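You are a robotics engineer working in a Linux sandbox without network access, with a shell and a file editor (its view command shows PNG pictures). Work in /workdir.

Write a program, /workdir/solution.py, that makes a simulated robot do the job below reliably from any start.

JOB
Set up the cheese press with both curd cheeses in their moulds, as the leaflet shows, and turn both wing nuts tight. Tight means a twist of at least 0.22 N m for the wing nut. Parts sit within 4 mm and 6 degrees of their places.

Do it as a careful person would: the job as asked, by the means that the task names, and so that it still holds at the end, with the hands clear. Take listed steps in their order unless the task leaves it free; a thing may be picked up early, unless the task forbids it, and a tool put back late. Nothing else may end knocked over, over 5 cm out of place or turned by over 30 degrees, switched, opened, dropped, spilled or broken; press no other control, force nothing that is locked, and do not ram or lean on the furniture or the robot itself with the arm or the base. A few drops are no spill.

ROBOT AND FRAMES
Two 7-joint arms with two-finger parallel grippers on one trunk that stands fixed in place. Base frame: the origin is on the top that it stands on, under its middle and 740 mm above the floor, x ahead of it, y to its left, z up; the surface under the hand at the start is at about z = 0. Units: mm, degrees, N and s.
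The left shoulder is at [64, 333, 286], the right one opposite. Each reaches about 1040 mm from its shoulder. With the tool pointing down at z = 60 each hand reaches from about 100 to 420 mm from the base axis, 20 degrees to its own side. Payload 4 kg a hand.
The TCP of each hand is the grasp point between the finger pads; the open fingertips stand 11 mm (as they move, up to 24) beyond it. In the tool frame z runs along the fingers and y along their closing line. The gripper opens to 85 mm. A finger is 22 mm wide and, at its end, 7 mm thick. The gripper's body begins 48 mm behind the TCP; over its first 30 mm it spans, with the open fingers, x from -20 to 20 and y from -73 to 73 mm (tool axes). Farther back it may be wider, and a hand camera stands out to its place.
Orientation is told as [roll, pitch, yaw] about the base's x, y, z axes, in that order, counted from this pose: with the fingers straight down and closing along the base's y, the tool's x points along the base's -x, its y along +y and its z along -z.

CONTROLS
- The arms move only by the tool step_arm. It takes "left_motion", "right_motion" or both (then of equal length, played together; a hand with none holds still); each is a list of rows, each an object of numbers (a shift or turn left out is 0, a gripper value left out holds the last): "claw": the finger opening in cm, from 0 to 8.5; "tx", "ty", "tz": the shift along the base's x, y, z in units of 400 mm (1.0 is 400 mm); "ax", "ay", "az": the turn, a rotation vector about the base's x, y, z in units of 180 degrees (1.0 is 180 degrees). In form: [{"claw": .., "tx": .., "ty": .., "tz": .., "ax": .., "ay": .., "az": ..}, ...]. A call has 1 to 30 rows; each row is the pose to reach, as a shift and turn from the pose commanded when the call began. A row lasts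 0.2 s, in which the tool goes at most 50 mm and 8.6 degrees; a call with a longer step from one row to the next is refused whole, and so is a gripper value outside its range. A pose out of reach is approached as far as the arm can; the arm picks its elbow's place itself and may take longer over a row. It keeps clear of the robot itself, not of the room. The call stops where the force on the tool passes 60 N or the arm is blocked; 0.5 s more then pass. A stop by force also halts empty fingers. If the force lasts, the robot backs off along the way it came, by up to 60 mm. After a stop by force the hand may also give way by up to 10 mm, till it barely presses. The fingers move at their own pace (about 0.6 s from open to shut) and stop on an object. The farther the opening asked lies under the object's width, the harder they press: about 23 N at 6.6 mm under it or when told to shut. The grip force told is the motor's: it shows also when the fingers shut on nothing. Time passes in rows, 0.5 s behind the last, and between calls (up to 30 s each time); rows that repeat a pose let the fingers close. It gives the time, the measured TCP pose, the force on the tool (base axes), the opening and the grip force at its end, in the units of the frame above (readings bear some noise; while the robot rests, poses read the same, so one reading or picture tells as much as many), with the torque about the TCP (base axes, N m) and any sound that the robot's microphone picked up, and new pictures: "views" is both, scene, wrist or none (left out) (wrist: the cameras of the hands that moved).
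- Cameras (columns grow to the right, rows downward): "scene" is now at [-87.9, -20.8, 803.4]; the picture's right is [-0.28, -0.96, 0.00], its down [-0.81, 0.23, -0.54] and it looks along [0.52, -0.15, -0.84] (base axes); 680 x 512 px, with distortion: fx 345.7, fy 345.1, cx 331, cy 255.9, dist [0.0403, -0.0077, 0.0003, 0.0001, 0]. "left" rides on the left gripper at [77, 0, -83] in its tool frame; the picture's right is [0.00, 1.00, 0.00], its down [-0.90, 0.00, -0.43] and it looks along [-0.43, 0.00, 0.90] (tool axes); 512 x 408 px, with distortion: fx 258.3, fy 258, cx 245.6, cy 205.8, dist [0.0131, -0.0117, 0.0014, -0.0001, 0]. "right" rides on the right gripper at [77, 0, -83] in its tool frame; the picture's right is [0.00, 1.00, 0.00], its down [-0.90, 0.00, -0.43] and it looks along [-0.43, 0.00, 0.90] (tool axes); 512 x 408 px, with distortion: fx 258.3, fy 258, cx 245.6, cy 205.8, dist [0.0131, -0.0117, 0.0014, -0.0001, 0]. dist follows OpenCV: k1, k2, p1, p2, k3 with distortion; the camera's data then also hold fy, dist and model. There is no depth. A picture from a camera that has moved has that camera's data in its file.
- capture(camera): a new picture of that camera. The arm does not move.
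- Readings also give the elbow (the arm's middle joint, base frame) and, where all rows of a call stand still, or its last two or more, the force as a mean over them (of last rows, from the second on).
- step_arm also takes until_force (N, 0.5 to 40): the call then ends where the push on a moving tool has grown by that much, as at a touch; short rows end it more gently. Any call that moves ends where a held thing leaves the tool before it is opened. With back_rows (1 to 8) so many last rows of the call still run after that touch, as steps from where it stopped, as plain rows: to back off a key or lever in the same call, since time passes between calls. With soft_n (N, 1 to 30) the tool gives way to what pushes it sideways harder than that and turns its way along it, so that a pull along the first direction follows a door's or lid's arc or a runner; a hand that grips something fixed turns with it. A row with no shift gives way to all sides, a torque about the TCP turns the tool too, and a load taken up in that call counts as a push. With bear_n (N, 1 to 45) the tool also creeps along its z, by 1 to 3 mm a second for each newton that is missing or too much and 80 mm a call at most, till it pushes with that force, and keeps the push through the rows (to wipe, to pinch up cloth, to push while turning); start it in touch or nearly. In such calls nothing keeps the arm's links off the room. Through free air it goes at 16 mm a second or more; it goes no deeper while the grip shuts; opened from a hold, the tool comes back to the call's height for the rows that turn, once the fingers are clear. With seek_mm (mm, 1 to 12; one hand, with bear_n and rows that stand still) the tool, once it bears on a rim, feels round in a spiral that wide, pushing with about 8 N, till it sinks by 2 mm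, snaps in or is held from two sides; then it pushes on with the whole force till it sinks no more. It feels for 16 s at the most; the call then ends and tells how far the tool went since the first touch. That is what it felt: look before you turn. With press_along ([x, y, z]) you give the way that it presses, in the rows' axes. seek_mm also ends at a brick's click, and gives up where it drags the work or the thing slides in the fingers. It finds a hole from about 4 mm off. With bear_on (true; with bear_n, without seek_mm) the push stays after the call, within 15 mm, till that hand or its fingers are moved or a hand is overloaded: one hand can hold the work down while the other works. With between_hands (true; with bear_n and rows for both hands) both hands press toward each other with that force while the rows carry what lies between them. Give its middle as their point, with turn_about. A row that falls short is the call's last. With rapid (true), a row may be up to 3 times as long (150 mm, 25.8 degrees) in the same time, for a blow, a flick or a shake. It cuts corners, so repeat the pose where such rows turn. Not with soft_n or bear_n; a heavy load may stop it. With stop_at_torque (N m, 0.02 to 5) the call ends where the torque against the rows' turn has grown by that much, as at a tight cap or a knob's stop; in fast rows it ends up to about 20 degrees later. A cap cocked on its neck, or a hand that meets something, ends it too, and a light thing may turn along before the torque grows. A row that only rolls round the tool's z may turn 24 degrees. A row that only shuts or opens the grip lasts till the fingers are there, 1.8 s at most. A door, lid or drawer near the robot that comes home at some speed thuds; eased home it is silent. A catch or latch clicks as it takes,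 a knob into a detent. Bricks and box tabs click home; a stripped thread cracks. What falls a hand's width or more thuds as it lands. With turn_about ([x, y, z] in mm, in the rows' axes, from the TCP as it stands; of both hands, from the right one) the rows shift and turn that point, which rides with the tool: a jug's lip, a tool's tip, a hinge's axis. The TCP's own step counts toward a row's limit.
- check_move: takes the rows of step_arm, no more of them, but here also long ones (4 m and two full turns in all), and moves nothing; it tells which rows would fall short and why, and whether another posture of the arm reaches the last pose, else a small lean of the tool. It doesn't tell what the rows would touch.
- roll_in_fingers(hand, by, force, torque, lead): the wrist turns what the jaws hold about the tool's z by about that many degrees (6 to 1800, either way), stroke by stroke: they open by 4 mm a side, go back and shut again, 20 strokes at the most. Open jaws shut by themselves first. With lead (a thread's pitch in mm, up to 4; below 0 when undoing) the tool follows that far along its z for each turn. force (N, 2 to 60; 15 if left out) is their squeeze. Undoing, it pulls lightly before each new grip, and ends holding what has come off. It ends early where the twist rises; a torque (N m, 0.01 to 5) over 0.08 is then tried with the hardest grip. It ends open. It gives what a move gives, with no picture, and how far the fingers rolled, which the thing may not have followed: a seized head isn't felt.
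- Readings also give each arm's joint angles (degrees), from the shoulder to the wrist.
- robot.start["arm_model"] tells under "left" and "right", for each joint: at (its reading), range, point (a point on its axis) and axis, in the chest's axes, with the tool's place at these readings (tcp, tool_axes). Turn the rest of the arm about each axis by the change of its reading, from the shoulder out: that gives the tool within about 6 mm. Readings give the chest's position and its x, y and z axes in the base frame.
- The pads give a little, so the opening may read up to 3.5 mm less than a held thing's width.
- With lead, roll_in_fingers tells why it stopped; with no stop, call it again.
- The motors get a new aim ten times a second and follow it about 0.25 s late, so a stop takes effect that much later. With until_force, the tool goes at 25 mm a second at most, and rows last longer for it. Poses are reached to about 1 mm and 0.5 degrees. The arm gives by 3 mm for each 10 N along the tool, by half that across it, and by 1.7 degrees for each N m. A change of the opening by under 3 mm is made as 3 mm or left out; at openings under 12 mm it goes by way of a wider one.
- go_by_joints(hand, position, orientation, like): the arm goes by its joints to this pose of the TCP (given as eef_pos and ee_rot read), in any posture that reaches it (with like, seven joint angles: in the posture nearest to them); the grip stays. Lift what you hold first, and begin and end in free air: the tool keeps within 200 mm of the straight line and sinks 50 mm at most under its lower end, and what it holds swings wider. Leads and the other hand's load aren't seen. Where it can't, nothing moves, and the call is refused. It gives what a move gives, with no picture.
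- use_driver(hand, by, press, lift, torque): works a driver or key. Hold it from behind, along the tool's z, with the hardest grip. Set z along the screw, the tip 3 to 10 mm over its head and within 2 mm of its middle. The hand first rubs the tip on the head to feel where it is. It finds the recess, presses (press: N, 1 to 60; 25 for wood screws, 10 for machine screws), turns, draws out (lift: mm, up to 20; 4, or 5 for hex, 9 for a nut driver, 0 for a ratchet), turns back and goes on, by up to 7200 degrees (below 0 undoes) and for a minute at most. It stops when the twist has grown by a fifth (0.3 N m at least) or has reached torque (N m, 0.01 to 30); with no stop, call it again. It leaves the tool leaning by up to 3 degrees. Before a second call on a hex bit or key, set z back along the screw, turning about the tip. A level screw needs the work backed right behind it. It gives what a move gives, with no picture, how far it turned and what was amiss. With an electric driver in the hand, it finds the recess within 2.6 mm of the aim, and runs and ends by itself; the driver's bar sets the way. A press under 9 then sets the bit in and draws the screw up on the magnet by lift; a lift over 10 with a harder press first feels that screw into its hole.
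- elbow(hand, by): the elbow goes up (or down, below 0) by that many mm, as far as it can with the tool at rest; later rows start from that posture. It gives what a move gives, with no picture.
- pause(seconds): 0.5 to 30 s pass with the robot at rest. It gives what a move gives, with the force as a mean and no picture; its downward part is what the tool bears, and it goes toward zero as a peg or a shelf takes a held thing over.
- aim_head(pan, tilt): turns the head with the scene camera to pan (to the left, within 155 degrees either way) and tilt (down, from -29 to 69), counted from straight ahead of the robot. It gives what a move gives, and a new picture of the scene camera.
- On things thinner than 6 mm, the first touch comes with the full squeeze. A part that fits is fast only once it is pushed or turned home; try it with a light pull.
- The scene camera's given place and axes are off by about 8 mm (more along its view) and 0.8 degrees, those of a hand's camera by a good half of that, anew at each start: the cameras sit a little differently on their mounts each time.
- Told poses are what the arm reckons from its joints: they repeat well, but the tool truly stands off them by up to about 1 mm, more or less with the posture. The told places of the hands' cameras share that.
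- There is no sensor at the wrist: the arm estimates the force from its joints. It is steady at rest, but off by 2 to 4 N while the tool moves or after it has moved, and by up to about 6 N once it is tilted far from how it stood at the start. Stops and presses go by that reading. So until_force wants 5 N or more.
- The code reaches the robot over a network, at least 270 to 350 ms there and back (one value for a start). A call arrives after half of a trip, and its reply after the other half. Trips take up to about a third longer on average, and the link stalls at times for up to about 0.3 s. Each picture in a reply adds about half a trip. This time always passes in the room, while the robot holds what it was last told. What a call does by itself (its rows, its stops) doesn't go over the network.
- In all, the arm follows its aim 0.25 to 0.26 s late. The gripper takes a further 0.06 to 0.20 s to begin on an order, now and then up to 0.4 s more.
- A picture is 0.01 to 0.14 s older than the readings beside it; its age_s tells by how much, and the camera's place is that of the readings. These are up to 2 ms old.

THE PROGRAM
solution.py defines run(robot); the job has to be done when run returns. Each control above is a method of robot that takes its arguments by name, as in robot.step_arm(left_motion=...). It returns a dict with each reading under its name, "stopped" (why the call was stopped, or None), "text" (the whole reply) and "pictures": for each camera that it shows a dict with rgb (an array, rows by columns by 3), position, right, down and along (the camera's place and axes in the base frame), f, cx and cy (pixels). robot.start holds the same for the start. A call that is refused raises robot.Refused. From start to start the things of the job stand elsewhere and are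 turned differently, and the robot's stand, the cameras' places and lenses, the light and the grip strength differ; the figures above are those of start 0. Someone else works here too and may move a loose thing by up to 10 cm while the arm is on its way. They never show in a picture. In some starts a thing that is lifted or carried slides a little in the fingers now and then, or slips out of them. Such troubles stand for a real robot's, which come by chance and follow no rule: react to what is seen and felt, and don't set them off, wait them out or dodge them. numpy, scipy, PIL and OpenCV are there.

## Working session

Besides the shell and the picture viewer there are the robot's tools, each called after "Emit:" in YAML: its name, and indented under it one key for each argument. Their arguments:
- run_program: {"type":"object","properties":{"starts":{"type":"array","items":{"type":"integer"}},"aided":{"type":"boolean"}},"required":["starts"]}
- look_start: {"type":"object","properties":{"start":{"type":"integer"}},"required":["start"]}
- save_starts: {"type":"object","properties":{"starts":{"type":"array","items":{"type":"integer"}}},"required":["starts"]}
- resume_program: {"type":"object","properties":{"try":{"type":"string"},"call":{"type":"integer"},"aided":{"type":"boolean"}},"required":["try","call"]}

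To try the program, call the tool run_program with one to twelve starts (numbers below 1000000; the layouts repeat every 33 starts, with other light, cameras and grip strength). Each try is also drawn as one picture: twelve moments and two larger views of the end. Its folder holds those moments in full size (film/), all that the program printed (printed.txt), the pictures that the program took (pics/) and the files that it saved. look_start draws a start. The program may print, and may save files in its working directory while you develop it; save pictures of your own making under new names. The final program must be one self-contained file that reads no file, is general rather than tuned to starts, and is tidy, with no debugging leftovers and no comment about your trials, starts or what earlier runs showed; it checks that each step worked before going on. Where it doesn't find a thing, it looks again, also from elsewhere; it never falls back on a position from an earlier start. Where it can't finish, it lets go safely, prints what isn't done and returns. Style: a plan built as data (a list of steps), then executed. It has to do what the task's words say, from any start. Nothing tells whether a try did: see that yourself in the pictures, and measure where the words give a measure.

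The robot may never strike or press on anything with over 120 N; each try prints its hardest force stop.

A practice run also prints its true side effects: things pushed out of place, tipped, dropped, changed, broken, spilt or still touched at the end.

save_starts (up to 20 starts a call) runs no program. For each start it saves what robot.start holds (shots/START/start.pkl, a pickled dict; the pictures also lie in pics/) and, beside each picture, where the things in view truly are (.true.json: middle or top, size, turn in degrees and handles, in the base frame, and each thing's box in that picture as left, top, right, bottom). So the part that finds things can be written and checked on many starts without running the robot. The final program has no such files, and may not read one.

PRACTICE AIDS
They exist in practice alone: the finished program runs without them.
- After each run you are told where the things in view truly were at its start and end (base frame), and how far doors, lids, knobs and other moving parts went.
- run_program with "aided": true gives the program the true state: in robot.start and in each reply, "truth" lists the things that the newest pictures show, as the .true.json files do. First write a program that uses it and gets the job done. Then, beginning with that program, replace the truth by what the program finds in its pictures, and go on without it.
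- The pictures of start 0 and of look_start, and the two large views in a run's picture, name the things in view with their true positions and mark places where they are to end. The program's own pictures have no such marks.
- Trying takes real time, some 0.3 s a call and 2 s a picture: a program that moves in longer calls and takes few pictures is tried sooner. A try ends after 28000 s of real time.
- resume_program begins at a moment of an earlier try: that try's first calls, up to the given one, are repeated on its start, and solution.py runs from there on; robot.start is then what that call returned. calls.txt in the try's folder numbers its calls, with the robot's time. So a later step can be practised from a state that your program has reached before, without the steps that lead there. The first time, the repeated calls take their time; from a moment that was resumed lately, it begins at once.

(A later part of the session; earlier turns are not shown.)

```bash
cd /workdir; cat src/a_geometry.py src/b_parts.py
```

```text
"""Set up a cheese press as its leaflet shows and turn both wing nuts tight.

Every part is found in the pictures, measured again from close by before it is
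gripped, measured in the fingers, set into its place under force guard and
checked there.  Lengths are in mm, angles in degrees, poses are 4 x 4 matrices.
"""
from dataclasses import dataclass, field
from functools import cached_property, lru_cache
from itertools import product

import cv2
import numpy as np
from scipy import ndimage
from scipy.optimize import least_squares
from scipy.spatial.transform import Rotation


class Trouble(Exception):
    """Something did not go as planned."""


# ------------------------------------------------------------------ poses

def shift(x=0.0, y=0.0, z=0.0):
    pose = np.eye(4)
    pose[:3, 3] = x, y, z
    return pose


def turn(x=0.0, y=0.0, z=0.0):
    """The turn by a rotation vector."""
    pose = np.eye(4)
    pose[:3, :3] = Rotation.from_rotvec([x, y, z], degrees=True).as_matrix()
    return pose


def flat(x, y, yaw=0.0, z=0.0):
    return shift(x, y, z) @ turn(z=yaw)


def inverse(pose):
    return np.linalg.inv(pose)


def carry(pose, points):
    return points @ pose[:3, :3].T + pose[:3, 3]


def nudged(pose, change):
    """The pose shifted and turned about its own origin, along the outer axes."""
    result = turn(*change[3:]) @ pose
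    result[:3, 3] = pose[:3, 3] + change[:3]
    return result


def difference(start, end):
    """The change that nudges one pose into another."""
    spin = Rotation.from_matrix(end[:3, :3] @ start[:3, :3].T).as_rotvec(degrees=True)
    return np.r_[end[:3, 3] - start[:3, 3], spin]


def length(vectors):
    return np.sqrt(np.sum(np.square(vectors), axis=-1))


def unit(vectors):
    return vectors / np.maximum(length(vectors), 1e-9)[..., None]


def yaw_of(pose):
    return np.degrees(np.arctan2(pose[1, 0], pose[0, 0]))


def lean_of(pose):
    """The angle between the pose's z axis and the vertical, either way up."""
    return np.degrees(np.arccos(min(1.0, abs(pose[2, 2]))))


def apart(first, second):
    """The level distance of two poses."""
    return length(first[:2, 3] - second[:2, 3])


# ------------------------------------------------------------------ solids

class Solid:
    """A block, or a cylinder along z that may have a bore, centred on `place`."""

    def __init__(self, half, place, is_round=False, bore=0.0):
        self.half, self.place = np.array(half, float), place
        self.is_round, self.bore = is_round, bore
        self.back = inverse(place)

    def moved(self, pose):
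        return Solid(self.half, pose @ self.place, self.is_round, self.bore)

    def distance(self, points):
        """Signed distance of points from the surface."""
        local = np.abs(carry(self.back, points))
        if self.is_round:
            radial = np.hypot(local[..., 0], local[..., 1])
            side = radial - self.half[0]
            if self.bore:
                side = np.maximum(side, self.bore - radial)
            beyond = np.stack([side, local[..., 2] - self.half[2]], -1)
        else:
            beyond = local - self.half
        return length(np.maximum(beyond, 0)) + np.minimum(beyond.max(-1), 0)

    def hides(self, points, eye, skin=0.7):
        """Whether the solid, less a thin skin, stands between the points and the eye."""
        start = carry(self.back, points)
        way = carry(self.back, eye) - start
        way = np.where(np.abs(way) < 1e-9, 1e-9, way)
        half = np.maximum(self.half - skin, 0.05)
        near, far = (-half - start) / way, (half - start) / way
        enter = np.maximum(np.minimum(near, far).max(-1), 0)
        leave = np.minimum(np.maximum(near, far).min(-1), 1)
        if not self.is_round:
            return enter < leave

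        def within(radius):
            square = np.sum(way[:, :2] ** 2, -1)
            middle = -np.sum(start[:, :2] * way[:, :2], -1) / square
            spread = middle ** 2 - (np.sum(start[:, :2] ** 2, -1) - radius ** 2) / square
            spread = np.sqrt(np.maximum(spread, 0))
            return middle - spread, middle + spread

        first, last = within(half[0])
        enter, leave = np.maximum(enter, first), np.minimum(leave, last)
        if not self.bore:
            return enter < leave
        first, last = within(self.bore + skin)
        return (enter < leave) & ((enter < first) | (last < leave))

    def skin(self, spacing):
        """Points spread over the surface."""
        def steps(half):
            return np.linspace(-half, half, int(np.ceil(2 * half / spacing)) + 1)

        if self.is_round:
            radius = self.half[0]
            angles = np.linspace(0, 2 * np.pi, max(8, int(6.3 * radius / spacing)), endpoint=False)
            local = np.array([(radius * np.cos(a), radius * np.sin(a), z)
                              for a in angles for z in steps(self.half[2])])
        else:
            local = np.array(list(product(*map(steps, self.half))))
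            local = local[(np.abs(local) > self.half - 1e-6).any(1)]
        return carry(self.place, local)


def block(xs, ys, zs, pose=None):
    low, high = np.sort([xs, ys, zs]).T
    place = shift(*(low + high) / 2)
    return Solid((high - low) / 2, place if pose is None else pose @ place)


def slab(long, wide, z0, z1):
    return block((-long / 2, long / 2), (-wide / 2, wide / 2), (z0, z1))


def disc(radius, z0, z1, x=0.0, y=0.0, bore=0.0):
    return Solid((radius, radius, (z1 - z0) / 2), shift(x, y, (z0 + z1) / 2), True, bore)


def along(start, end):
    """The pose midway between two points whose z axis runs through both."""
    start, end = np.asarray(start, float), np.asarray(end, float)
    place = shift(*(start + end) / 2)
    place[:3, :3] = Rotation.align_vectors([end - start], [[0, 0, 1]])[0].as_matrix()
    return place


def rod(start, end, radius):
    return Solid((radius, radius, length(np.subtract(end, start)) / 2), along(start, end), True)


def clearance(points, radii, solids, enough=40.0):
    """For each set of spheres (sets, spheres, 3), its least distance from the solids."""
    least = np.full(len(points), float(enough))
    radii = np.broadcast_to(radii, points.shape[1:2])
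    low, high = points.min(0) - radii[:, None], points.max(0) + radii[:, None]
    for solid in solids:
        centre, reach = solid.place[:3, 3], np.abs(solid.place[:3, :3]) @ solid.half + enough
        near = ((low < centre + reach) & (high > centre - reach)).all(1)
        if near.any():
            least = np.minimum(least, (solid.distance(points[:, near]) - radii[near]).min(1))
    return least



# ------------------------------------------------------------------ the parts

SLAB_TOP, POST_TOP, POST_SPAN, RING_SPAN = 22.0, 161.0, 102.0, 40.0
SIDES = (-1, 1)
PINS = [(a * x, b * y) for x, y in ((87.6, 25), (55, 49.6)) for a in SIDES for b in SIDES]
LEAFLET_FACE = shift(0, -85, 0) @ turn(x=58)

SOLIDS = {
    "base": [slab(270, 140, 0, SLAB_TOP)]
    + [disc(4, SLAB_TOP, POST_TOP, s * POST_SPAN) for s in SIDES]
    + [disc(3.6, SLAB_TOP, 32, x, y) for x, y in PINS],
    "tray": [slab(164, 88, 0, 3)]
    + [block((-78, 78), (s * 41.3, s * 44), (0, 18)) for s in SIDES]
    + [block((s * 79.3, s * 82), (-40, 40), (0, 18)) for s in SIDES]
    + [disc(34, 3, 8.6, s * RING_SPAN, bore=31.3) for s in SIDES],
    "mould": [disc(30, 0, 48, bore=27.8)],
    "cheese": [disc(25.2, 1, 31.5), disc(23.2, 0, 34)],
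    "follower": [disc(25.8, 0, 10.8), disc(14, 10, 28)],
    "wooden bar": [slab(244, 34, 0, 16)],
    "spring": [disc(10, 0, 24, bore=7.5)],
    "red bar": [slab(244, 28, 0, 12)],
    "wing nut": [disc(8.7, 0, 11, bore=4)]
    + [block((s * x0, s * x1), (-2.3, 2.3), zs) for s in SIDES for x0, x1, zs in ((8, 16, (4, 13)), (16, 22, (8, 17)))],
    "board": [slab(170, 80, 0, 10)],
    "leaflet": [block((-210, 210), (0, 312), (-8, 0), LEAFLET_FACE), block((-210, 210), (-60, 100), (0, 30))],
}


def strokes(*corners, spacing=3.0):
    """A line through the corners, cut into short pieces."""
    pieces = []
    for start, end in zip(corners, corners[1:]):
        points = np.linspace(start, end, int(np.ceil(length(np.subtract(end, start)) / spacing)) + 1)
        pieces.append(np.stack([points[:-1], points[1:]], 1))
    return np.vstack(pieces)


def ring(radius, z, x=0.0, y=0.0):
    count = max(14, int(2.1 * radius))
    angles = np.linspace(0, 2 * np.pi, count + 1)
    points = np.c_[np.cos(angles), np.sin(angles), 0 * angles] * radius / np.cos(np.pi / count) + (x, y, z)
    return np.stack([points[:-1], points[1:]], 1)


def border(long, wide, z, corner=2.0):
    """The four sides of a level rectangle, without its corners."""
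    x, y = long / 2, wide / 2
    return np.vstack([strokes((corner - x, s * y, z), (x - corner, s * y, z), spacing=4) for s in SIDES]
                     + [strokes((s * x, corner - y, z), (s * x, y - corner, z)) for s in SIDES])


WING = np.array([(9, 0, 11.4), (18.2, 0, 17.4), (22.8, 0, 14.9)])
EDGES = {
    "base": [border(269.2, 139, 22.2), border(270, 140, 0)] + [ring(3.05, 160.6, s * POST_SPAN) for s in SIDES],
    "tray": [border(163.2, 87.2, 17.7, 8), border(158.6, 82.6, 17.7, 8), border(164, 87, 0, 8)]
    + [ring(radius, 8.6, s * RING_SPAN) for s in SIDES for radius in (34, 31.3)],
    "mould": [ring(30, 48), ring(27.8, 48), ring(29.7, 0), ring(27.9, 0)],
    "cheese": [ring(23.15, 33.8), ring(24.7, 0)],
    "follower": [ring(25.4, 0), ring(25.75, 10.7), ring(13.85, 28.2)],
    "wooden bar": [border(244, 34, 15.7), border(244, 34, 0)] + [ring(4.85, 15.7, s * POST_SPAN) for s in SIDES],
    "spring": [ring(9.75, 24), ring(7.6, 24)],
    "red bar": [border(244, 28, 11.6), border(244, 28.4, 0)] + [ring(4.85, 11.6, s * POST_SPAN) for s in SIDES],
    "wing nut": [ring(8.6, 10.8), ring(3.95, 10.8), ring(8.6, 0)]
    + [strokes(*WING * (s, 1, 1) + (0, 2.25 * t, 0)) for s in SIDES for t in SIDES],
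    "board": [border(170, 80, 10), border(170, 80, 0)],
}
FLANKS = {
    "base": [(3.9, 24, 158, s * POST_SPAN, 0) for s in SIDES] + [(3.6, 23, 28, x, y) for x, y in PINS],
    "mould": [(30.1, 0, 48, 0, 0)],
    "cheese": [(25.5, 3, 31, 0, 0)],
    "follower": [(25.8, 0, 10, 0, 0), (13.9, 11, 27, 0, 0)],
    "spring": [(9.8, 0, 23, 0, 0)],
    "wing nut": [(8.6, 0, 10, 0, 0)],
}


def edges_of(kind, eye):
    """The sharp edges of a part, and the flanks of its cylinders as seen from the eye."""
    edges = list(EDGES[kind])
    for radius, z0, z1, x, y in FLANKS.get(kind, ()):
        distance = np.hypot(eye[0] - x, eye[1] - y)
        if distance > radius:
            for angle in np.arctan2(eye[1] - y, eye[0] - x) + np.arccos(radius / distance) * np.array(SIDES):
                foot = np.array([x + radius * np.cos(angle), y + radius * np.sin(angle), 0])
                edges.append(strokes(foot + (0, 0, z0), foot + (0, 0, z1)))
    return np.vstack(edges)


ANY_TURN, HALF_TURNS = tuple(range(0, 360, 15)), (0, 180)
ROUND = ("mould", "cheese", "follower", "spring")


@dataclass(frozen=True)
class Grip:
    """How the fingers take a kind of part."""
    width: float                # of the part between the pads
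    asked: float                # the opening asked for; the smaller, the harder the squeeze
    tips: float                 # height of the fingertips over the part's foot
    spots: tuple = ((0, 0),)    # where on the part they close


GRIPS = {
    "tray": Grip(2.7, 0, 6, ((0, 42.6), (0, -42.6))),
    "mould": Grip(60, 55.5, 33),
    "cheese": Grip(51, 48.2, 21),
    "follower": Grip(28, 22, 16),
    "wooden bar": Grip(34, 20, 3, ((-15, 0),)),
    "spring": Grip(20, 14.5, 10),
    "red bar": Grip(28, 14, 2.5, ((-15, 0),)),
    "wing nut": Grip(17.4, 0, 2.5),
}


@dataclass(eq=False)
class Thing:
    kind: str
    pose: np.ndarray

    @property
    def solids(self):
        return [solid.moved(self.pose) for solid in SOLIDS[self.kind]]
```

```bash
cd /workdir; cat src/c_vision.py
```

```text
# ------------------------------------------------------------------ measuring in pictures

class View:
    """A picture, the place of its camera, and the solids of the robot that may screen things."""

    def __init__(self, picture, mount=np.eye(4), screens=()):
        self.told = shift(*picture["position"])
        self.told[:3, :3] = Rotation.from_matrix(
            np.transpose([picture["right"], picture["down"], picture["along"]])).as_matrix()
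        self.pose, self.screens = self.told @ mount, list(screens)
        self.focal, self.centre = np.array([picture["f"], picture["fy"]]), np.array([picture["cx"], picture["cy"]])
        self.distortion = np.array(picture["dist"], float)
        self.rgb = cv2.GaussianBlur(np.asarray(picture["rgb"], np.float32), (0, 0), 0.6)

    @property
    def eye(self):
        return self.pose[:3, 3]

    def project(self, points, pose=None):
        """Pixels of points; those far outside the picture go to a place where nothing is sampled."""
        local = carry(inverse(self.pose) if pose is None else pose, points)
        x, y = np.moveaxis(local[..., :2] / np.maximum(local[..., 2:], 1e-3), -1, 0)
        k1, k2, p1, p2, k3 = self.distortion
        square = x * x + y * y
        swell = 1 + square * (k1 + square * (k2 + square * k3))
        pixels = np.stack([x * swell + 2 * p1 * x * y + p2 * (square + 2 * x * x),
                           y * swell + 2 * p2 * x * y + p1 * (square + 2 * y * y)], -1)
        return np.where(square[..., None] < 2.8, pixels * self.focal + self.centre, -99.0)

    def frames(self, pixels, margin=3):
        return ((pixels > margin) & (pixels < np.array(self.rgb.shape[1::-1]) - 1 - margin)).all(-1)

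    def shows(self, points, solids=()):
        """Whether the points lie in the picture with nothing known in front of them."""
        shown = self.frames(self.project(points))
        for solid in [*self.screens, *solids]:
            shown[shown] = ~solid.hides(points[shown], self.eye)
        return shown

    @staticmethod
    def sample(image, pixels):
        spots = pixels.reshape(-1, 2).astype(np.float32)
        sheet = np.resize(spots, (len(spots) // 1024 + 1, 1024, 2))
        values = cv2.remap(image, sheet, None, cv2.INTER_LINEAR).reshape(-1, *image.shape[2:])
        return values[:len(spots)].reshape(*pixels.shape[:-1], *image.shape[2:])

    @cached_property
    def faint(self):
        """For each pixel, the slope below which an edge is lost in the grain."""
        grey = self.rgb.mean(2)
        grain = np.median(np.abs(cv2.Sobel(self.rgb, -1, 1, 0) / 8))
        return 0.6 + 2.2 * grain + 0.012 * cv2.blur(grey, (7, 7))

    @cached_property
    def ridges(self):
        """The direction of the edges as a doubled angle, of length one where they are clear."""
        across, down = (cv2.Sobel(self.rgb, -1, *order) / 8 for order in ((1, 0), (0, 1)))
        xx, yy, xy = (cv2.GaussianBlur(part.mean(2), (0, 0), 0.6) for part in (across ** 2, down ** 2, across * down))
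        return np.dstack([xx - yy, 2 * xy]) / (xx + yy + (1.5 * self.faint) ** 2)[..., None]


class Outline:
    """The edges of a thing that a view should show."""

    def __init__(self, view, thing, others=()):
        self.view, self.thing = view, thing
        strokes = edges_of(thing.kind, carry(inverse(thing.pose), view.eye))
        middles = carry(thing.pose, strokes.mean(1))
        solids = [solid for near in (thing, *others) for solid in near.solids]
        self.strokes = strokes[view.shows(middles, solids)]
        self.points = self.strokes.mean(1)

    def trace(self, poses):
        """Pixels, normals and lengths of the strokes, with the thing at these poses."""
        ends = self.view.project(np.einsum("...ij,nkj->...nki", poses[..., :3, :3], self.strokes)
                                 + poses[..., None, None, :3, 3])
        run = ends[..., 1, :] - ends[..., 0, :]
        return ends.mean(-2), unit(run[..., ::-1] * [1, -1]), np.minimum(length(run), 4.0)

    def match(self, poses):
        """How well the picture's edges follow the outline at each pose, up to 1."""
        pixels, normals, lengths = self.trace(poses)
        x, y = np.moveaxis(normals, -1, 0)
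        agreement = np.sum(self.view.sample(self.view.ridges, pixels) * np.stack([x * x - y * y, 2 * x * y], -1), -1)
        return np.sum(agreement * lengths, -1) / (lengths.sum(-1) + 10)

    def snap(self, pose, reach):
        """For each stroke the likeliest edge within reach: its pixel, the normal and a weight."""
        pixels, normals, lengths = self.trace(pose)
        offsets = np.arange(-reach - 1.0, reach + 1.01, 0.5)
        tangents = normals[:, ::-1] * [1, -1]
        spots = pixels[:, None] + offsets[:, None] * normals[:, None]
        profile = np.mean([self.view.sample(self.view.rgb, spots + side * tangents[:, None]) for side in (-1, 0, 1)], 0)
        slope = length(profile[:, 2:] - profile[:, :-2]) / np.sqrt(3)
        before, middle, after = slope[:, :-2], slope[:, 1:-1], slope[:, 2:]
        clear = middle ** 2 / (middle ** 2 + (1.5 * self.view.sample(self.view.faint, pixels)[:, None] + 1e-3) ** 2)
        merit = np.where((middle >= before) & (middle > after), clear * middle ** 0.3, 0)
        best = np.argmax(merit * np.exp(-(offsets[2:-2] / reach) ** 2 * 1.5), 1)
        pick = np.arange(len(best)), best
        bend = np.minimum(before[pick] + after[pick] - 2 * middle[pick], -1e-6)
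        found = offsets[2:-2][best] + np.clip(0.25 * (before[pick] - after[pick]) / bend, -0.25, 0.25)
        return pixels + found[:, None] * normals, normals, (merit[pick] > 0) * clear[pick] * np.sqrt(lengths / 4)


def adjust(outlines, place, spread, reaches=(3.0, 2.0, 1.5)):
    """The change, expected within `spread`, that lays outlines on the edges of their pictures.

    `place(change)` gives for each outline the poses of its camera and of its thing.
    """
    spread = np.array(spread, float)
    change = np.zeros(len(spread))

    def misses(change):
        return np.concatenate([
            np.sum((outline.view.project(outline.points, inverse(camera) @ pose) - pixels) * normals, 1)
            for outline, (camera, pose), (pixels, normals, _) in zip(outlines, place(change), edges)])

    for reach in reaches:
        edges = [outline.snap(outline.view.pose @ inverse(camera) @ pose, reach)
                 for outline, (camera, pose) in zip(outlines, place(change))]
        trust = np.concatenate([weights for _, _, weights in edges]) ** 2
        miss = misses(change)
        rates = np.transpose([(misses(change + 0.01 * step) - miss) / 0.01 for step in np.eye(len(spread))])
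        step = np.zeros(len(spread))
        for _ in range(8):
            weights = trust / (1 + ((miss + rates @ step) / (0.25 * reach)) ** 2) ** 2
            step = -np.linalg.solve(rates.T * weights @ rates + np.diag(0.5 / spread ** 2),
                                    rates.T * weights @ miss + 0.5 * change / spread ** 2)
        change = change + step
    return change


def spread_out(pose, reach, step, turns=(0,)):
    """Poses on a level grid round the given one."""
    steps = np.arange(-(reach // step), reach // step + 0.5) * step
    poses = np.array([nudged(pose, np.array([0, 0, 0, 0, 0, angle])) for angle in turns])
    poses = np.repeat(poses[:, None], len(steps) ** 2, 1)
    poses[..., :2, 3] += np.array(list(product(steps, steps)))
    return poses.reshape(-1, 4, 4)


def refine(view, things, others, spread, frame=None, reaches=(3.0, 2.0, 1.5)):
    """The common move that lays things on their edges; its spread is told in the axes of `frame`."""
    frame = things[0].pose if frame is None else frame
    outlines = [Outline(view, thing, [near for near in (*things, *others) if near is not thing]) for thing in things]

    def move(change):
        return frame @ nudged(np.eye(4), change) @ inverse(frame)

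    def place(change):
        return [(view.pose, move(change) @ thing.pose) for thing in things]

    return move(adjust(outlines, place, spread, reaches))


def find_mount(views, seen):
    """How a camera sits off its told place, from the poses of the base as several views gave them.

    Returns that, the base's true pose, and how well each view then shows it.
    """
    start = flat(*seen[-1][:2, 3], yaw_of(seen[-1]))
    marks = np.array(list(product((-100, 100), (-50, 50), (20, 100))), float)

    def place(change):
        mount, base = nudged(np.eye(4), change[:6]), nudged(start, np.r_[change[6:8], 0, 0, 0, change[8]])
        return [(view.told @ mount, base) for view in views]

    def misses(change):
        return np.concatenate([(carry(inverse(camera) @ base, marks) - carry(inverse(view.pose) @ pose, marks)).ravel()
                               for (camera, base), view, pose in zip(place(change), views, seen)] + [0.1 * change[:6]])

    change = least_squares(misses, np.zeros(9), loss="soft_l1").x
    for _ in range(3):
        for view, (camera, base) in zip(views, place(change)):
            view.pose = camera
        outlines = [Outline(view, Thing("base", base)) for view in views]
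        change = change + adjust(outlines, lambda more: place(change + more), (5, 5, 5, 1, 1, 0.1, 5, 5, 2))
    base = place(change)[0][1]
    return nudged(np.eye(4), change[:6]), base, [outline.match(base) for outline in outlines]
```

```bash
cd /workdir; cat src/d_arm.py src/e_motion.py
```

```text
# ------------------------------------------------------------------ the robot's body

HANDS = ("left", "right")
DOWN = np.diag([-1.0, 1.0, -1.0, 1.0])
WIDE_OPEN = 85.0
CAMERA = shift(77, 0, -83) @ turn(y=-25.49) @ turn(z=90)
MAST = [disc(50, 0, 80), block((-100, 87), (-27, 27), (78, 104)), disc(25, 100, 122, -75),
        rod((0, 0, 100), (-165, 0, 770), 24), disc(110, 720, 900, -150)]


def other(hand):
    return HANDS[hand == "left"]


def tip_reach(opening):
    """How far the fingertips stand beyond the grasp point; they swing on 57 mm links."""
    return np.sqrt(57.15 ** 2 - (opening / 2 - 6) ** 2) - 33.0


@lru_cache(maxsize=256)
def hand_solids(opening):
    """Fingers, linkage, body and cameras in the tool frame."""
    tip, gap = tip_reach(opening), opening / 2
    solids = [block((-16, 16), (-28, 28), (-75, -48)), block((-20, 20), (-42, 42), (-102, -70)),
              disc(39, -205, -100), block((-59, -30), (-19, 19), (-123, -83)),
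              block((62, 100), (-16, 16), (-118, -84)), block((35, 82), (-48, 48), (-176, -138))]
    for s in SIDES:
        knuckle = (0, s * (gap + 24), tip - 46)
        solids += [block((-11, 11), (s * gap, s * (gap + 7)), (tip - 6, tip)),
                   block((-11, 11), (s * gap, s * (gap + 13)), (tip - 40, tip - 6)),
                   block((-16, 16), (s * (gap + 1), s * (gap + 30)), (tip - 54, tip - 41))]
        for start, end, half in (((0, s * (55 + 0.08 * opening), -66 - 0.3 * opening), knuckle, (15, 8)),
                                 ((0, s * 13, -78), (0, s * (gap + 8), tip - 48), (19.5, 7))):
            solids.append(Solid((*half, length(np.subtract(end, start)) / 2), along(start, end)))
    return solids


@lru_cache(maxsize=256)
def hand_skin(opening):
    return np.vstack([solid.skin(11 if solid.place[2, 3] > -40 else 19) for solid in hand_solids(opening)])


@lru_cache(maxsize=None)
def part_skin(kind):
    return np.vstack([solid.skin(11) for solid in SOLIDS[kind]])


class Arm:
    """The kinematics of one arm; joint angles and poses come in batches."""

    LINK_RADII = np.array([52.0] * 6 + [47.0] * 6 + [43.0] * 3)

    def __init__(self, model, chest):
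        self.limits = np.array(model["range"], float)
        self.rest = np.array(model["at"], float)
        self.points = carry(chest, np.array(model["point"], float))
        self.axes = unit(np.array(model["axis"], float) @ chest[:3, :3].T)
        self.tool = shift(*model["tcp"])
        self.tool[:3, :3] = Rotation.from_matrix(np.transpose(model["tool_axes"])).as_matrix()
        self.tool = chest @ self.tool
        tool, points, axes = (value[0] for value in self.chain(np.zeros((1, 7))))
        self.signs = np.sign([axis[1 if joint % 2 else 2] for joint, axis in enumerate(axes)])
        self.upright = tool[:3, :3]
        self.shoulder = np.r_[points[0, :2], points[1, 2]]
        self.upper, self.fore, self.wrist = np.diff([*points[[1, 3, 5], 2], tool[2, 3]])
        self.column = [disc(52, 0, 200, *self.shoulder[:2]), disc(58, 200, 340, *self.shoulder[:2])]

    def chain(self, joints):
        """Tool poses, and a point on and the direction of each joint's axis."""
        angles = np.radians(joints - self.rest)
        spin, offset = np.tile(np.eye(3), (len(joints), 1, 1)), np.zeros((len(joints), 3))
        points, axes = [], []
        for angle, point, axis in zip(angles.T, self.points, self.axes):
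            points.append(spin @ point + offset)
            axes.append(spin @ axis)
            spin = spin @ Rotation.from_rotvec(angle[:, None] * axis).as_matrix()
            offset = points[-1] - spin @ point
        moves = np.tile(np.eye(4), (len(joints), 1, 1))
        moves[:, :3, :3], moves[:, :3, 3] = spin, offset
        return moves @ self.tool, np.stack(points, 1), np.stack(axes, 1)

    def pose(self, joints):
        return self.chain(np.array([joints], float))[0][0]

    def settle(self, joints, poses, rounds, keep_elbow=False):
        """The nearest joint angles that give the poses, and how far they miss."""
        for _ in range(rounds):
            tools, points, axes = self.chain(joints)
            spins = Rotation.from_matrix(poses[:, :3, :3] @ tools[:, :3, :3].transpose(0, 2, 1))
            miss = np.c_[poses[:, :3, 3] - tools[:, :3, 3], 200 * spins.as_rotvec()]
            rates = np.concatenate([np.cross(axes, tools[:, None, :3, 3] - points), 200 * axes], 2)
            if keep_elbow:
                rates[:, 2] = 0
            push = np.linalg.solve(rates.transpose(0, 2, 1) @ rates + 25 * np.eye(6), miss[..., None])
            joints = joints + np.clip(np.degrees(rates @ push)[..., 0], -20, 20)
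        return joints, length(miss)

    def solve(self, poses, swivel=0.0):
        """Joint angles with the elbow up, and their room to the limits (negative: out of reach)."""
        wrists = poses[:, :3, 3] - self.wrist * poses[:, :3, 2] - self.shoulder
        cosine = (length(wrists) ** 2 - self.upper ** 2 - self.fore ** 2) / (2 * self.upper * self.fore)
        bend = np.arccos(np.clip(cosine, -0.9, 0.995))
        roll = np.full(len(poses), np.radians(swivel))
        ahead, aside = self.fore * np.sin(bend) * np.cos(roll), self.fore * np.sin(bend) * np.sin(roll)
        up = self.upper + self.fore * np.cos(bend)
        lift = np.arccos(np.clip(wrists[:, 2] / np.hypot(ahead, up), -1, 1)) - np.arctan2(ahead, up)
        swing = np.arctan2(wrists[:, 1], wrists[:, 0]) - np.arctan2(aside, ahead * np.cos(lift) + up * np.sin(lift))
        forearm = Rotation.from_euler("ZYZ", np.c_[swing, lift, roll]) * Rotation.from_euler("y", bend[:, None])
        rest = forearm.inv().as_matrix() @ poses[:, :3, :3] @ self.upright.T
        side = np.where(rest[:, 0, 2] < 0, -1, 1)
        wrist = np.c_[np.arctan2(side * rest[:, 1, 2], side * rest[:, 0, 2]),
                      side * np.arccos(np.clip(rest[:, 2, 2], -1, 1)),
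                      np.arctan2(side * rest[:, 2, 1], -side * rest[:, 2, 0])]
        joints = np.degrees(np.c_[swing, lift, roll, bend, wrist]) * self.signs
        joints, miss = self.settle(joints, poses, 6, keep_elbow=True)
        joints = (joints + 180) % 360 - 180
        return joints, np.where(miss < 0.5, self.room(joints), -1.0)

    def room(self, joints):
        """Degrees left to the nearest joint limit; a stretched elbow counts as one."""
        spare = np.minimum(joints - self.limits[:, 0], self.limits[:, 1] - joints)
        spare[..., 3] = np.minimum(spare[..., 3], joints[..., 3] - 18)
        return spare.min(-1)

    def follow(self, joints, poses):
        """The joint angles through which the arm goes along the poses."""
        track = [np.array([joints], float)]
        for pose in poses:
            reached, miss = self.settle(track[-1], pose[None], 3)
            if miss[0] > 1.5:
                return None
            track.append(reached)
        return np.vstack(track[1:])

    def spheres(self, joints):
        """Tool poses, and the centres of spheres that cover upper arm, forearm and wrist."""
        tools, points, _ = self.chain(joints)
        flange = tools[:, :3, 3] - 215 * tools[:, :3, 2]
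        links = ((points[:, 1], points[:, 3], np.linspace(0.3, 1, 6)),
                 (points[:, 3], points[:, 5], np.linspace(0.16, 1, 6)),
                 (points[:, 5], flange, np.linspace(0.33, 1, 3)))
        return tools, np.stack([a + (b - a) * part for a, b, parts in links for part in parts], 1)

    def links(self, joints):
        """The arm at these joint angles as solids, without the hand."""
        tool, points, _ = (value[0] for value in self.chain(np.array([joints], float)))
        ends = [points[1], points[3], points[5], tool[:3, 3] - 215 * tool[:3, 2]]
        return [rod(a - 40 * unit(b - a), b + 40 * unit(b - a), radius)
                for a, b, radius in zip(ends, ends[1:], (54, 48, 43))]


# ------------------------------------------------------------------ planning and moving

LOOSE_TOP = 45.0


@dataclass
class Lane:
    """A way for the tool, with the posture at its first pose."""
    cost: float
    index: int
    joints: np.ndarray
    tools: np.ndarray


class Space:
    """What one arm has to keep clear of."""

    def __init__(self, arm, things, body):
        self.arm, self.things, self.body = arm, things, body

    def hand_gap(self, tools, opening, load=None):
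        """Clearance of the hand, and of the points of its load, at each tool pose."""
        skin = hand_skin(round(opening))
        if load is not None:
            skin = np.vstack([skin, load])
        points = skin @ tools[:, :3, :3].transpose(0, 2, 1) + tools[:, None, :3, 3]
        radii = np.where(skin[:, 2] < -15, 4.0, 0.0)
        return np.minimum(clearance(points, radii, self.things),
                          clearance(points, radii + 3, self.body + self.arm.column))

    def arm_gap(self, joints):
        """Clearance of the arm's links, also between the hand and the upper arm."""
        tools, centres = self.arm.spheres(joints)
        radii = Arm.LINK_RADII
        hand = np.stack([tools[:, :3, 3] - back * tools[:, :3, 2] for back in (0, 70, 140)], 1)
        return np.min([clearance(centres, radii + 6, self.things + self.body),
                       clearance(centres[:, 8:], radii[8:] + 6, self.arm.column),
                       length(hand[:, :, None] - centres[:, None, :6]).min((1, 2)) - 115,
                       (centres[..., 2] - radii).min(1)], 0)

    def gap(self, joints, opening, load=None):
        tools = self.arm.chain(joints)[0]
        lowest = tools[:, 2, 3] - 26
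        if load is not None:
            lowest = np.minimum(lowest, (tools[:, 2, :3] @ load.T).min(1) + tools[:, 2, 3])
        return np.min([self.hand_gap(tools, opening, load), self.arm_gap(joints), lowest - LOOSE_TOP], 0)

    def lanes(self, tools, opening, near, least=1.5):
        """The usable ones of several straight ways (ways, poses, 4, 4), the best first."""
        count, stops = tools.shape[:2]
        found = []
        for swivel in (0, 25, -25, 50, -50):
            joints, room = self.arm.solve(tools.reshape(-1, 4, 4), swivel)
            joints, room = joints.reshape(count, stops, 7), room.reshape(count, stops).min(1)
            steady = np.abs(np.diff(joints, axis=1)).max((1, 2), initial=0) < 50
            for index in np.flatnonzero((room > 3) & steady):
                hand_gap, arm_gap = self.hand_gap(tools[index], opening).min(), self.arm_gap(joints[index]).min()
                if hand_gap > least and arm_gap > 4:
                    cost = (4 * np.exp(-hand_gap / 7) + 3 * np.exp(-arm_gap / 15) + 3 * np.exp(-room[index] / 10)
                            + abs(swivel) / 80 + np.abs(joints[index, 0] - near).max() / 300)
                    found.append(Lane(cost, index, joints[index, 0], tools[index]))
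            if found and min(lane.cost for lane in found) < 1.5:
                break
        return sorted(found, key=lambda lane: lane.cost)

    def raised(self, joints, height, nearest, farthest):
        """The posture with the tool at least that high and the wrist within a ring round the shoulder."""
        pose = self.arm.pose(joints)
        pose[2, 3] = max(pose[2, 3], height)
        wrist = pose[:3, 3] - self.arm.wrist * pose[:3, 2] - self.arm.shoulder
        farthest = min(farthest, np.sqrt(max(680 ** 2 - wrist[2] ** 2, nearest ** 2)))
        radius = length(wrist[:2])
        pose[:2, 3] += wrist[:2] * (np.clip(radius, nearest, farthest) / radius - 1)
        reached, miss = self.arm.settle(joints[None], pose[None], 10, keep_elbow=True)
        return reached[0] if miss[0] < 1 and self.arm.room(reached)[0] > 1 else None

    def route(self, start, goal, opening, load=None):
        """The shortest clear chain of postures from start to goal, or None."""
        ends = self.gap(np.array([start, goal]), opening, load).min()
        margin = min(16.0, 0.7 * ends, ends - 2)
        options = [[]]
        for height, ring in product((0, 130, 210, 270, 350), ((250, 700), (300, 360), (450, 700), (560, 700))):
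            first, middle, last = (self.raised(joints, height, *ring) for joints in (start, (start + goal) / 2, goal))
            options += [vias for vias in ([first], [middle], [last], [first, last], [first, middle, last])
                        if all(via is not None for via in vias)]

        def effort(chain):
            steps = np.abs(np.diff(chain, axis=0))
            return np.sum(steps.max(1) + 0.3 * steps[:, :4].sum(1) + 15)

        for chain in sorted((np.array([start, *vias, goal]) for vias in options), key=effort):
            if all(self.gap(between(a, b, spacing), opening, load).min() >= margin
                   for spacing in (9.0, 1.2) for a, b in zip(chain, chain[1:])):
                return chain[1:]
        return None


def between(start, goal, spacing):
    """Postures on the straight way through joint space; the wrist's joints may step wider."""
    span = np.max(np.abs(goal - start) * [1, 1, 1, 1, 0.6, 0.6, 0.25])
    return np.linspace(start, goal, int(span / spacing) + 2)[1:]


def line(start, end, shift_step, turn_step=8.0):
    """Evenly spaced poses from behind start up to end."""
    change = difference(start, end)
    count = int(np.ceil(max(length(change[:3]) / shift_step, length(change[3:]) / turn_step, 1e-6)))
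    return [nudged(start, change * (step + 1) / count) for step in range(count)]


class Body:
    """The robot's controls in terms of poses, with its latest readings.

    The told place of a hand's camera is steadier than the tool's reading and lies a little
    off it; poses are kept in the camera's reckoning, in which things are measured.
    """

    def __init__(self, robot):
        self.robot, self.readings = robot, dict(robot.start)
        chest = shift(*robot.start["chest position"])
        chest[:3, :3] = np.transpose(robot.start["chest axes"])
        self.arms = {hand: Arm(robot.start["arm_model"][hand], chest) for hand in HANDS}
        self.mounts = {hand: np.eye(4) for hand in HANDS}
        self.offsets = {hand: np.zeros((0, 3)) for hand in HANDS}
        self.commanded = {hand: self.reading(hand) for hand in HANDS}

    def call(self, control, **arguments):
        reply = getattr(self.robot, control)(**arguments)
        self.readings.update(reply)
        return reply

    def reading(self, hand):
        pose = shift(*self.readings[hand + "_eef_pos"])
        pose[:3, :3] = Rotation.from_euler("xyz", self.readings[hand + "_ee_rot"], degrees=True).as_matrix()
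        return pose @ DOWN

    def offset(self, hand):
        recent = self.offsets[hand][-8:]
        return shift(*recent.sum(0) / max(len(recent), 1))

    def pose(self, hand):
        return self.offset(hand) @ self.reading(hand)

    def aim(self, hand):
        return self.offset(hand) @ self.commanded[hand]

    def joints(self, hand):
        return np.array(self.readings[hand + "_joint angles"], float)

    def opening(self, hand):
        return float(np.clip(self.readings[hand + "_width"], 0, WIDE_OPEN))

    def squeeze(self, hand):
        return self.readings[hand + "_grasp_force"]

    def force(self, hand):
        return np.array(self.readings[hand + "_ft_force"], float)

    def solids(self, hand, joints=None):
        arm, joints = self.arms[hand], self.joints(hand) if joints is None else joints
        pose = arm.pose(joints)
        return arm.column + arm.links(joints) + [solid.moved(pose) for solid in hand_solids(round(self.opening(hand)))]

    def look(self, hand):
        view = View(self.call("capture", camera=hand)["pictures"][hand], self.mounts[hand])
        view.tool = view.told @ inverse(CAMERA)
        self.offsets[hand] = np.vstack([self.offsets[hand], (view.tool - self.reading(hand))[:3, 3]])
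        fingers = [solid for solid in hand_solids(round(self.opening(hand))) if solid.place[0, 3] < 30]
        view.screens = [solid.moved(view.tool) for solid in fingers] + self.solids(other(hand)) + MAST
        trace("look", hand, difference(self.aim(hand), view.tool), self.offsets[hand][-1])
        return view

    def play(self, hand, poses, openings=None, **options):
        """One call through the poses; returns why it was stopped, if it was."""
        start, scale = self.aim(hand), np.repeat([400, 180], 3)
        rows = [dict(zip(("tx", "ty", "tz", "ax", "ay", "az"), (difference(start, pose) / scale).tolist()))
                for pose in poses]
        for row, opening in zip(rows, openings or ()):
            row["claw"] = float(opening) / 10
        stopped = self.call("step_arm", **{hand + "_motion": rows}, **options)["stopped"]
        reached = poses[-1]
        if "bear_n" in options:
            reached = self.pose(hand)
        elif stopped:
            passed = [start] + [pose for a, b in zip([start, *poses], poses) for pose in line(a, b, 0.2, 0.3)]
            reached = min(passed, key=lambda pose: length(difference(pose, self.pose(hand))))
        self.commanded[hand] = inverse(self.offset(hand)) @ reached
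        return stopped

    def glide(self, hand, *targets, step=30.0, opening=None, **options):
        """Take the tool along straight lines through the targets, by `step` a row on each."""
        poses = [self.aim(hand)]
        for target, stride in zip(targets, np.broadcast_to(step, len(targets))):
            poses += line(poses[-1], target, stride)
        for first in range(1, len(poses), 30):
            stopped = self.play(hand, poses[first:first + 30], None if opening is None else [opening], **options)
            if stopped:
                return stopped
        return None

    def set_fingers(self, hand, opening):
        self.play(hand, [self.aim(hand)] * 3, [opening])

    def swing(self, hand, joints, splits=2):
        """Go straight through joint space; a way that the robot refuses is tried in halves."""
        pose = self.arms[hand].pose(joints)
        angles = Rotation.from_matrix((pose @ DOWN)[:3, :3]).as_euler("xyz", degrees=True)
        try:
            stopped = self.call("go_by_joints", hand=hand, position=pose[:3, 3].tolist(),
                                orientation=angles.tolist(), like=joints.tolist())["stopped"]
        except self.robot.Refused as refusal:
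            if not splits:
                raise Trouble(f"the {hand} arm found no way: {refusal}") from None
            halfway = (self.joints(hand) + joints) / 2
            return self.swing(hand, halfway, splits - 1) or self.swing(hand, joints, splits - 1)
        self.commanded[hand] = self.reading(hand) if stopped else pose
        return stopped
```

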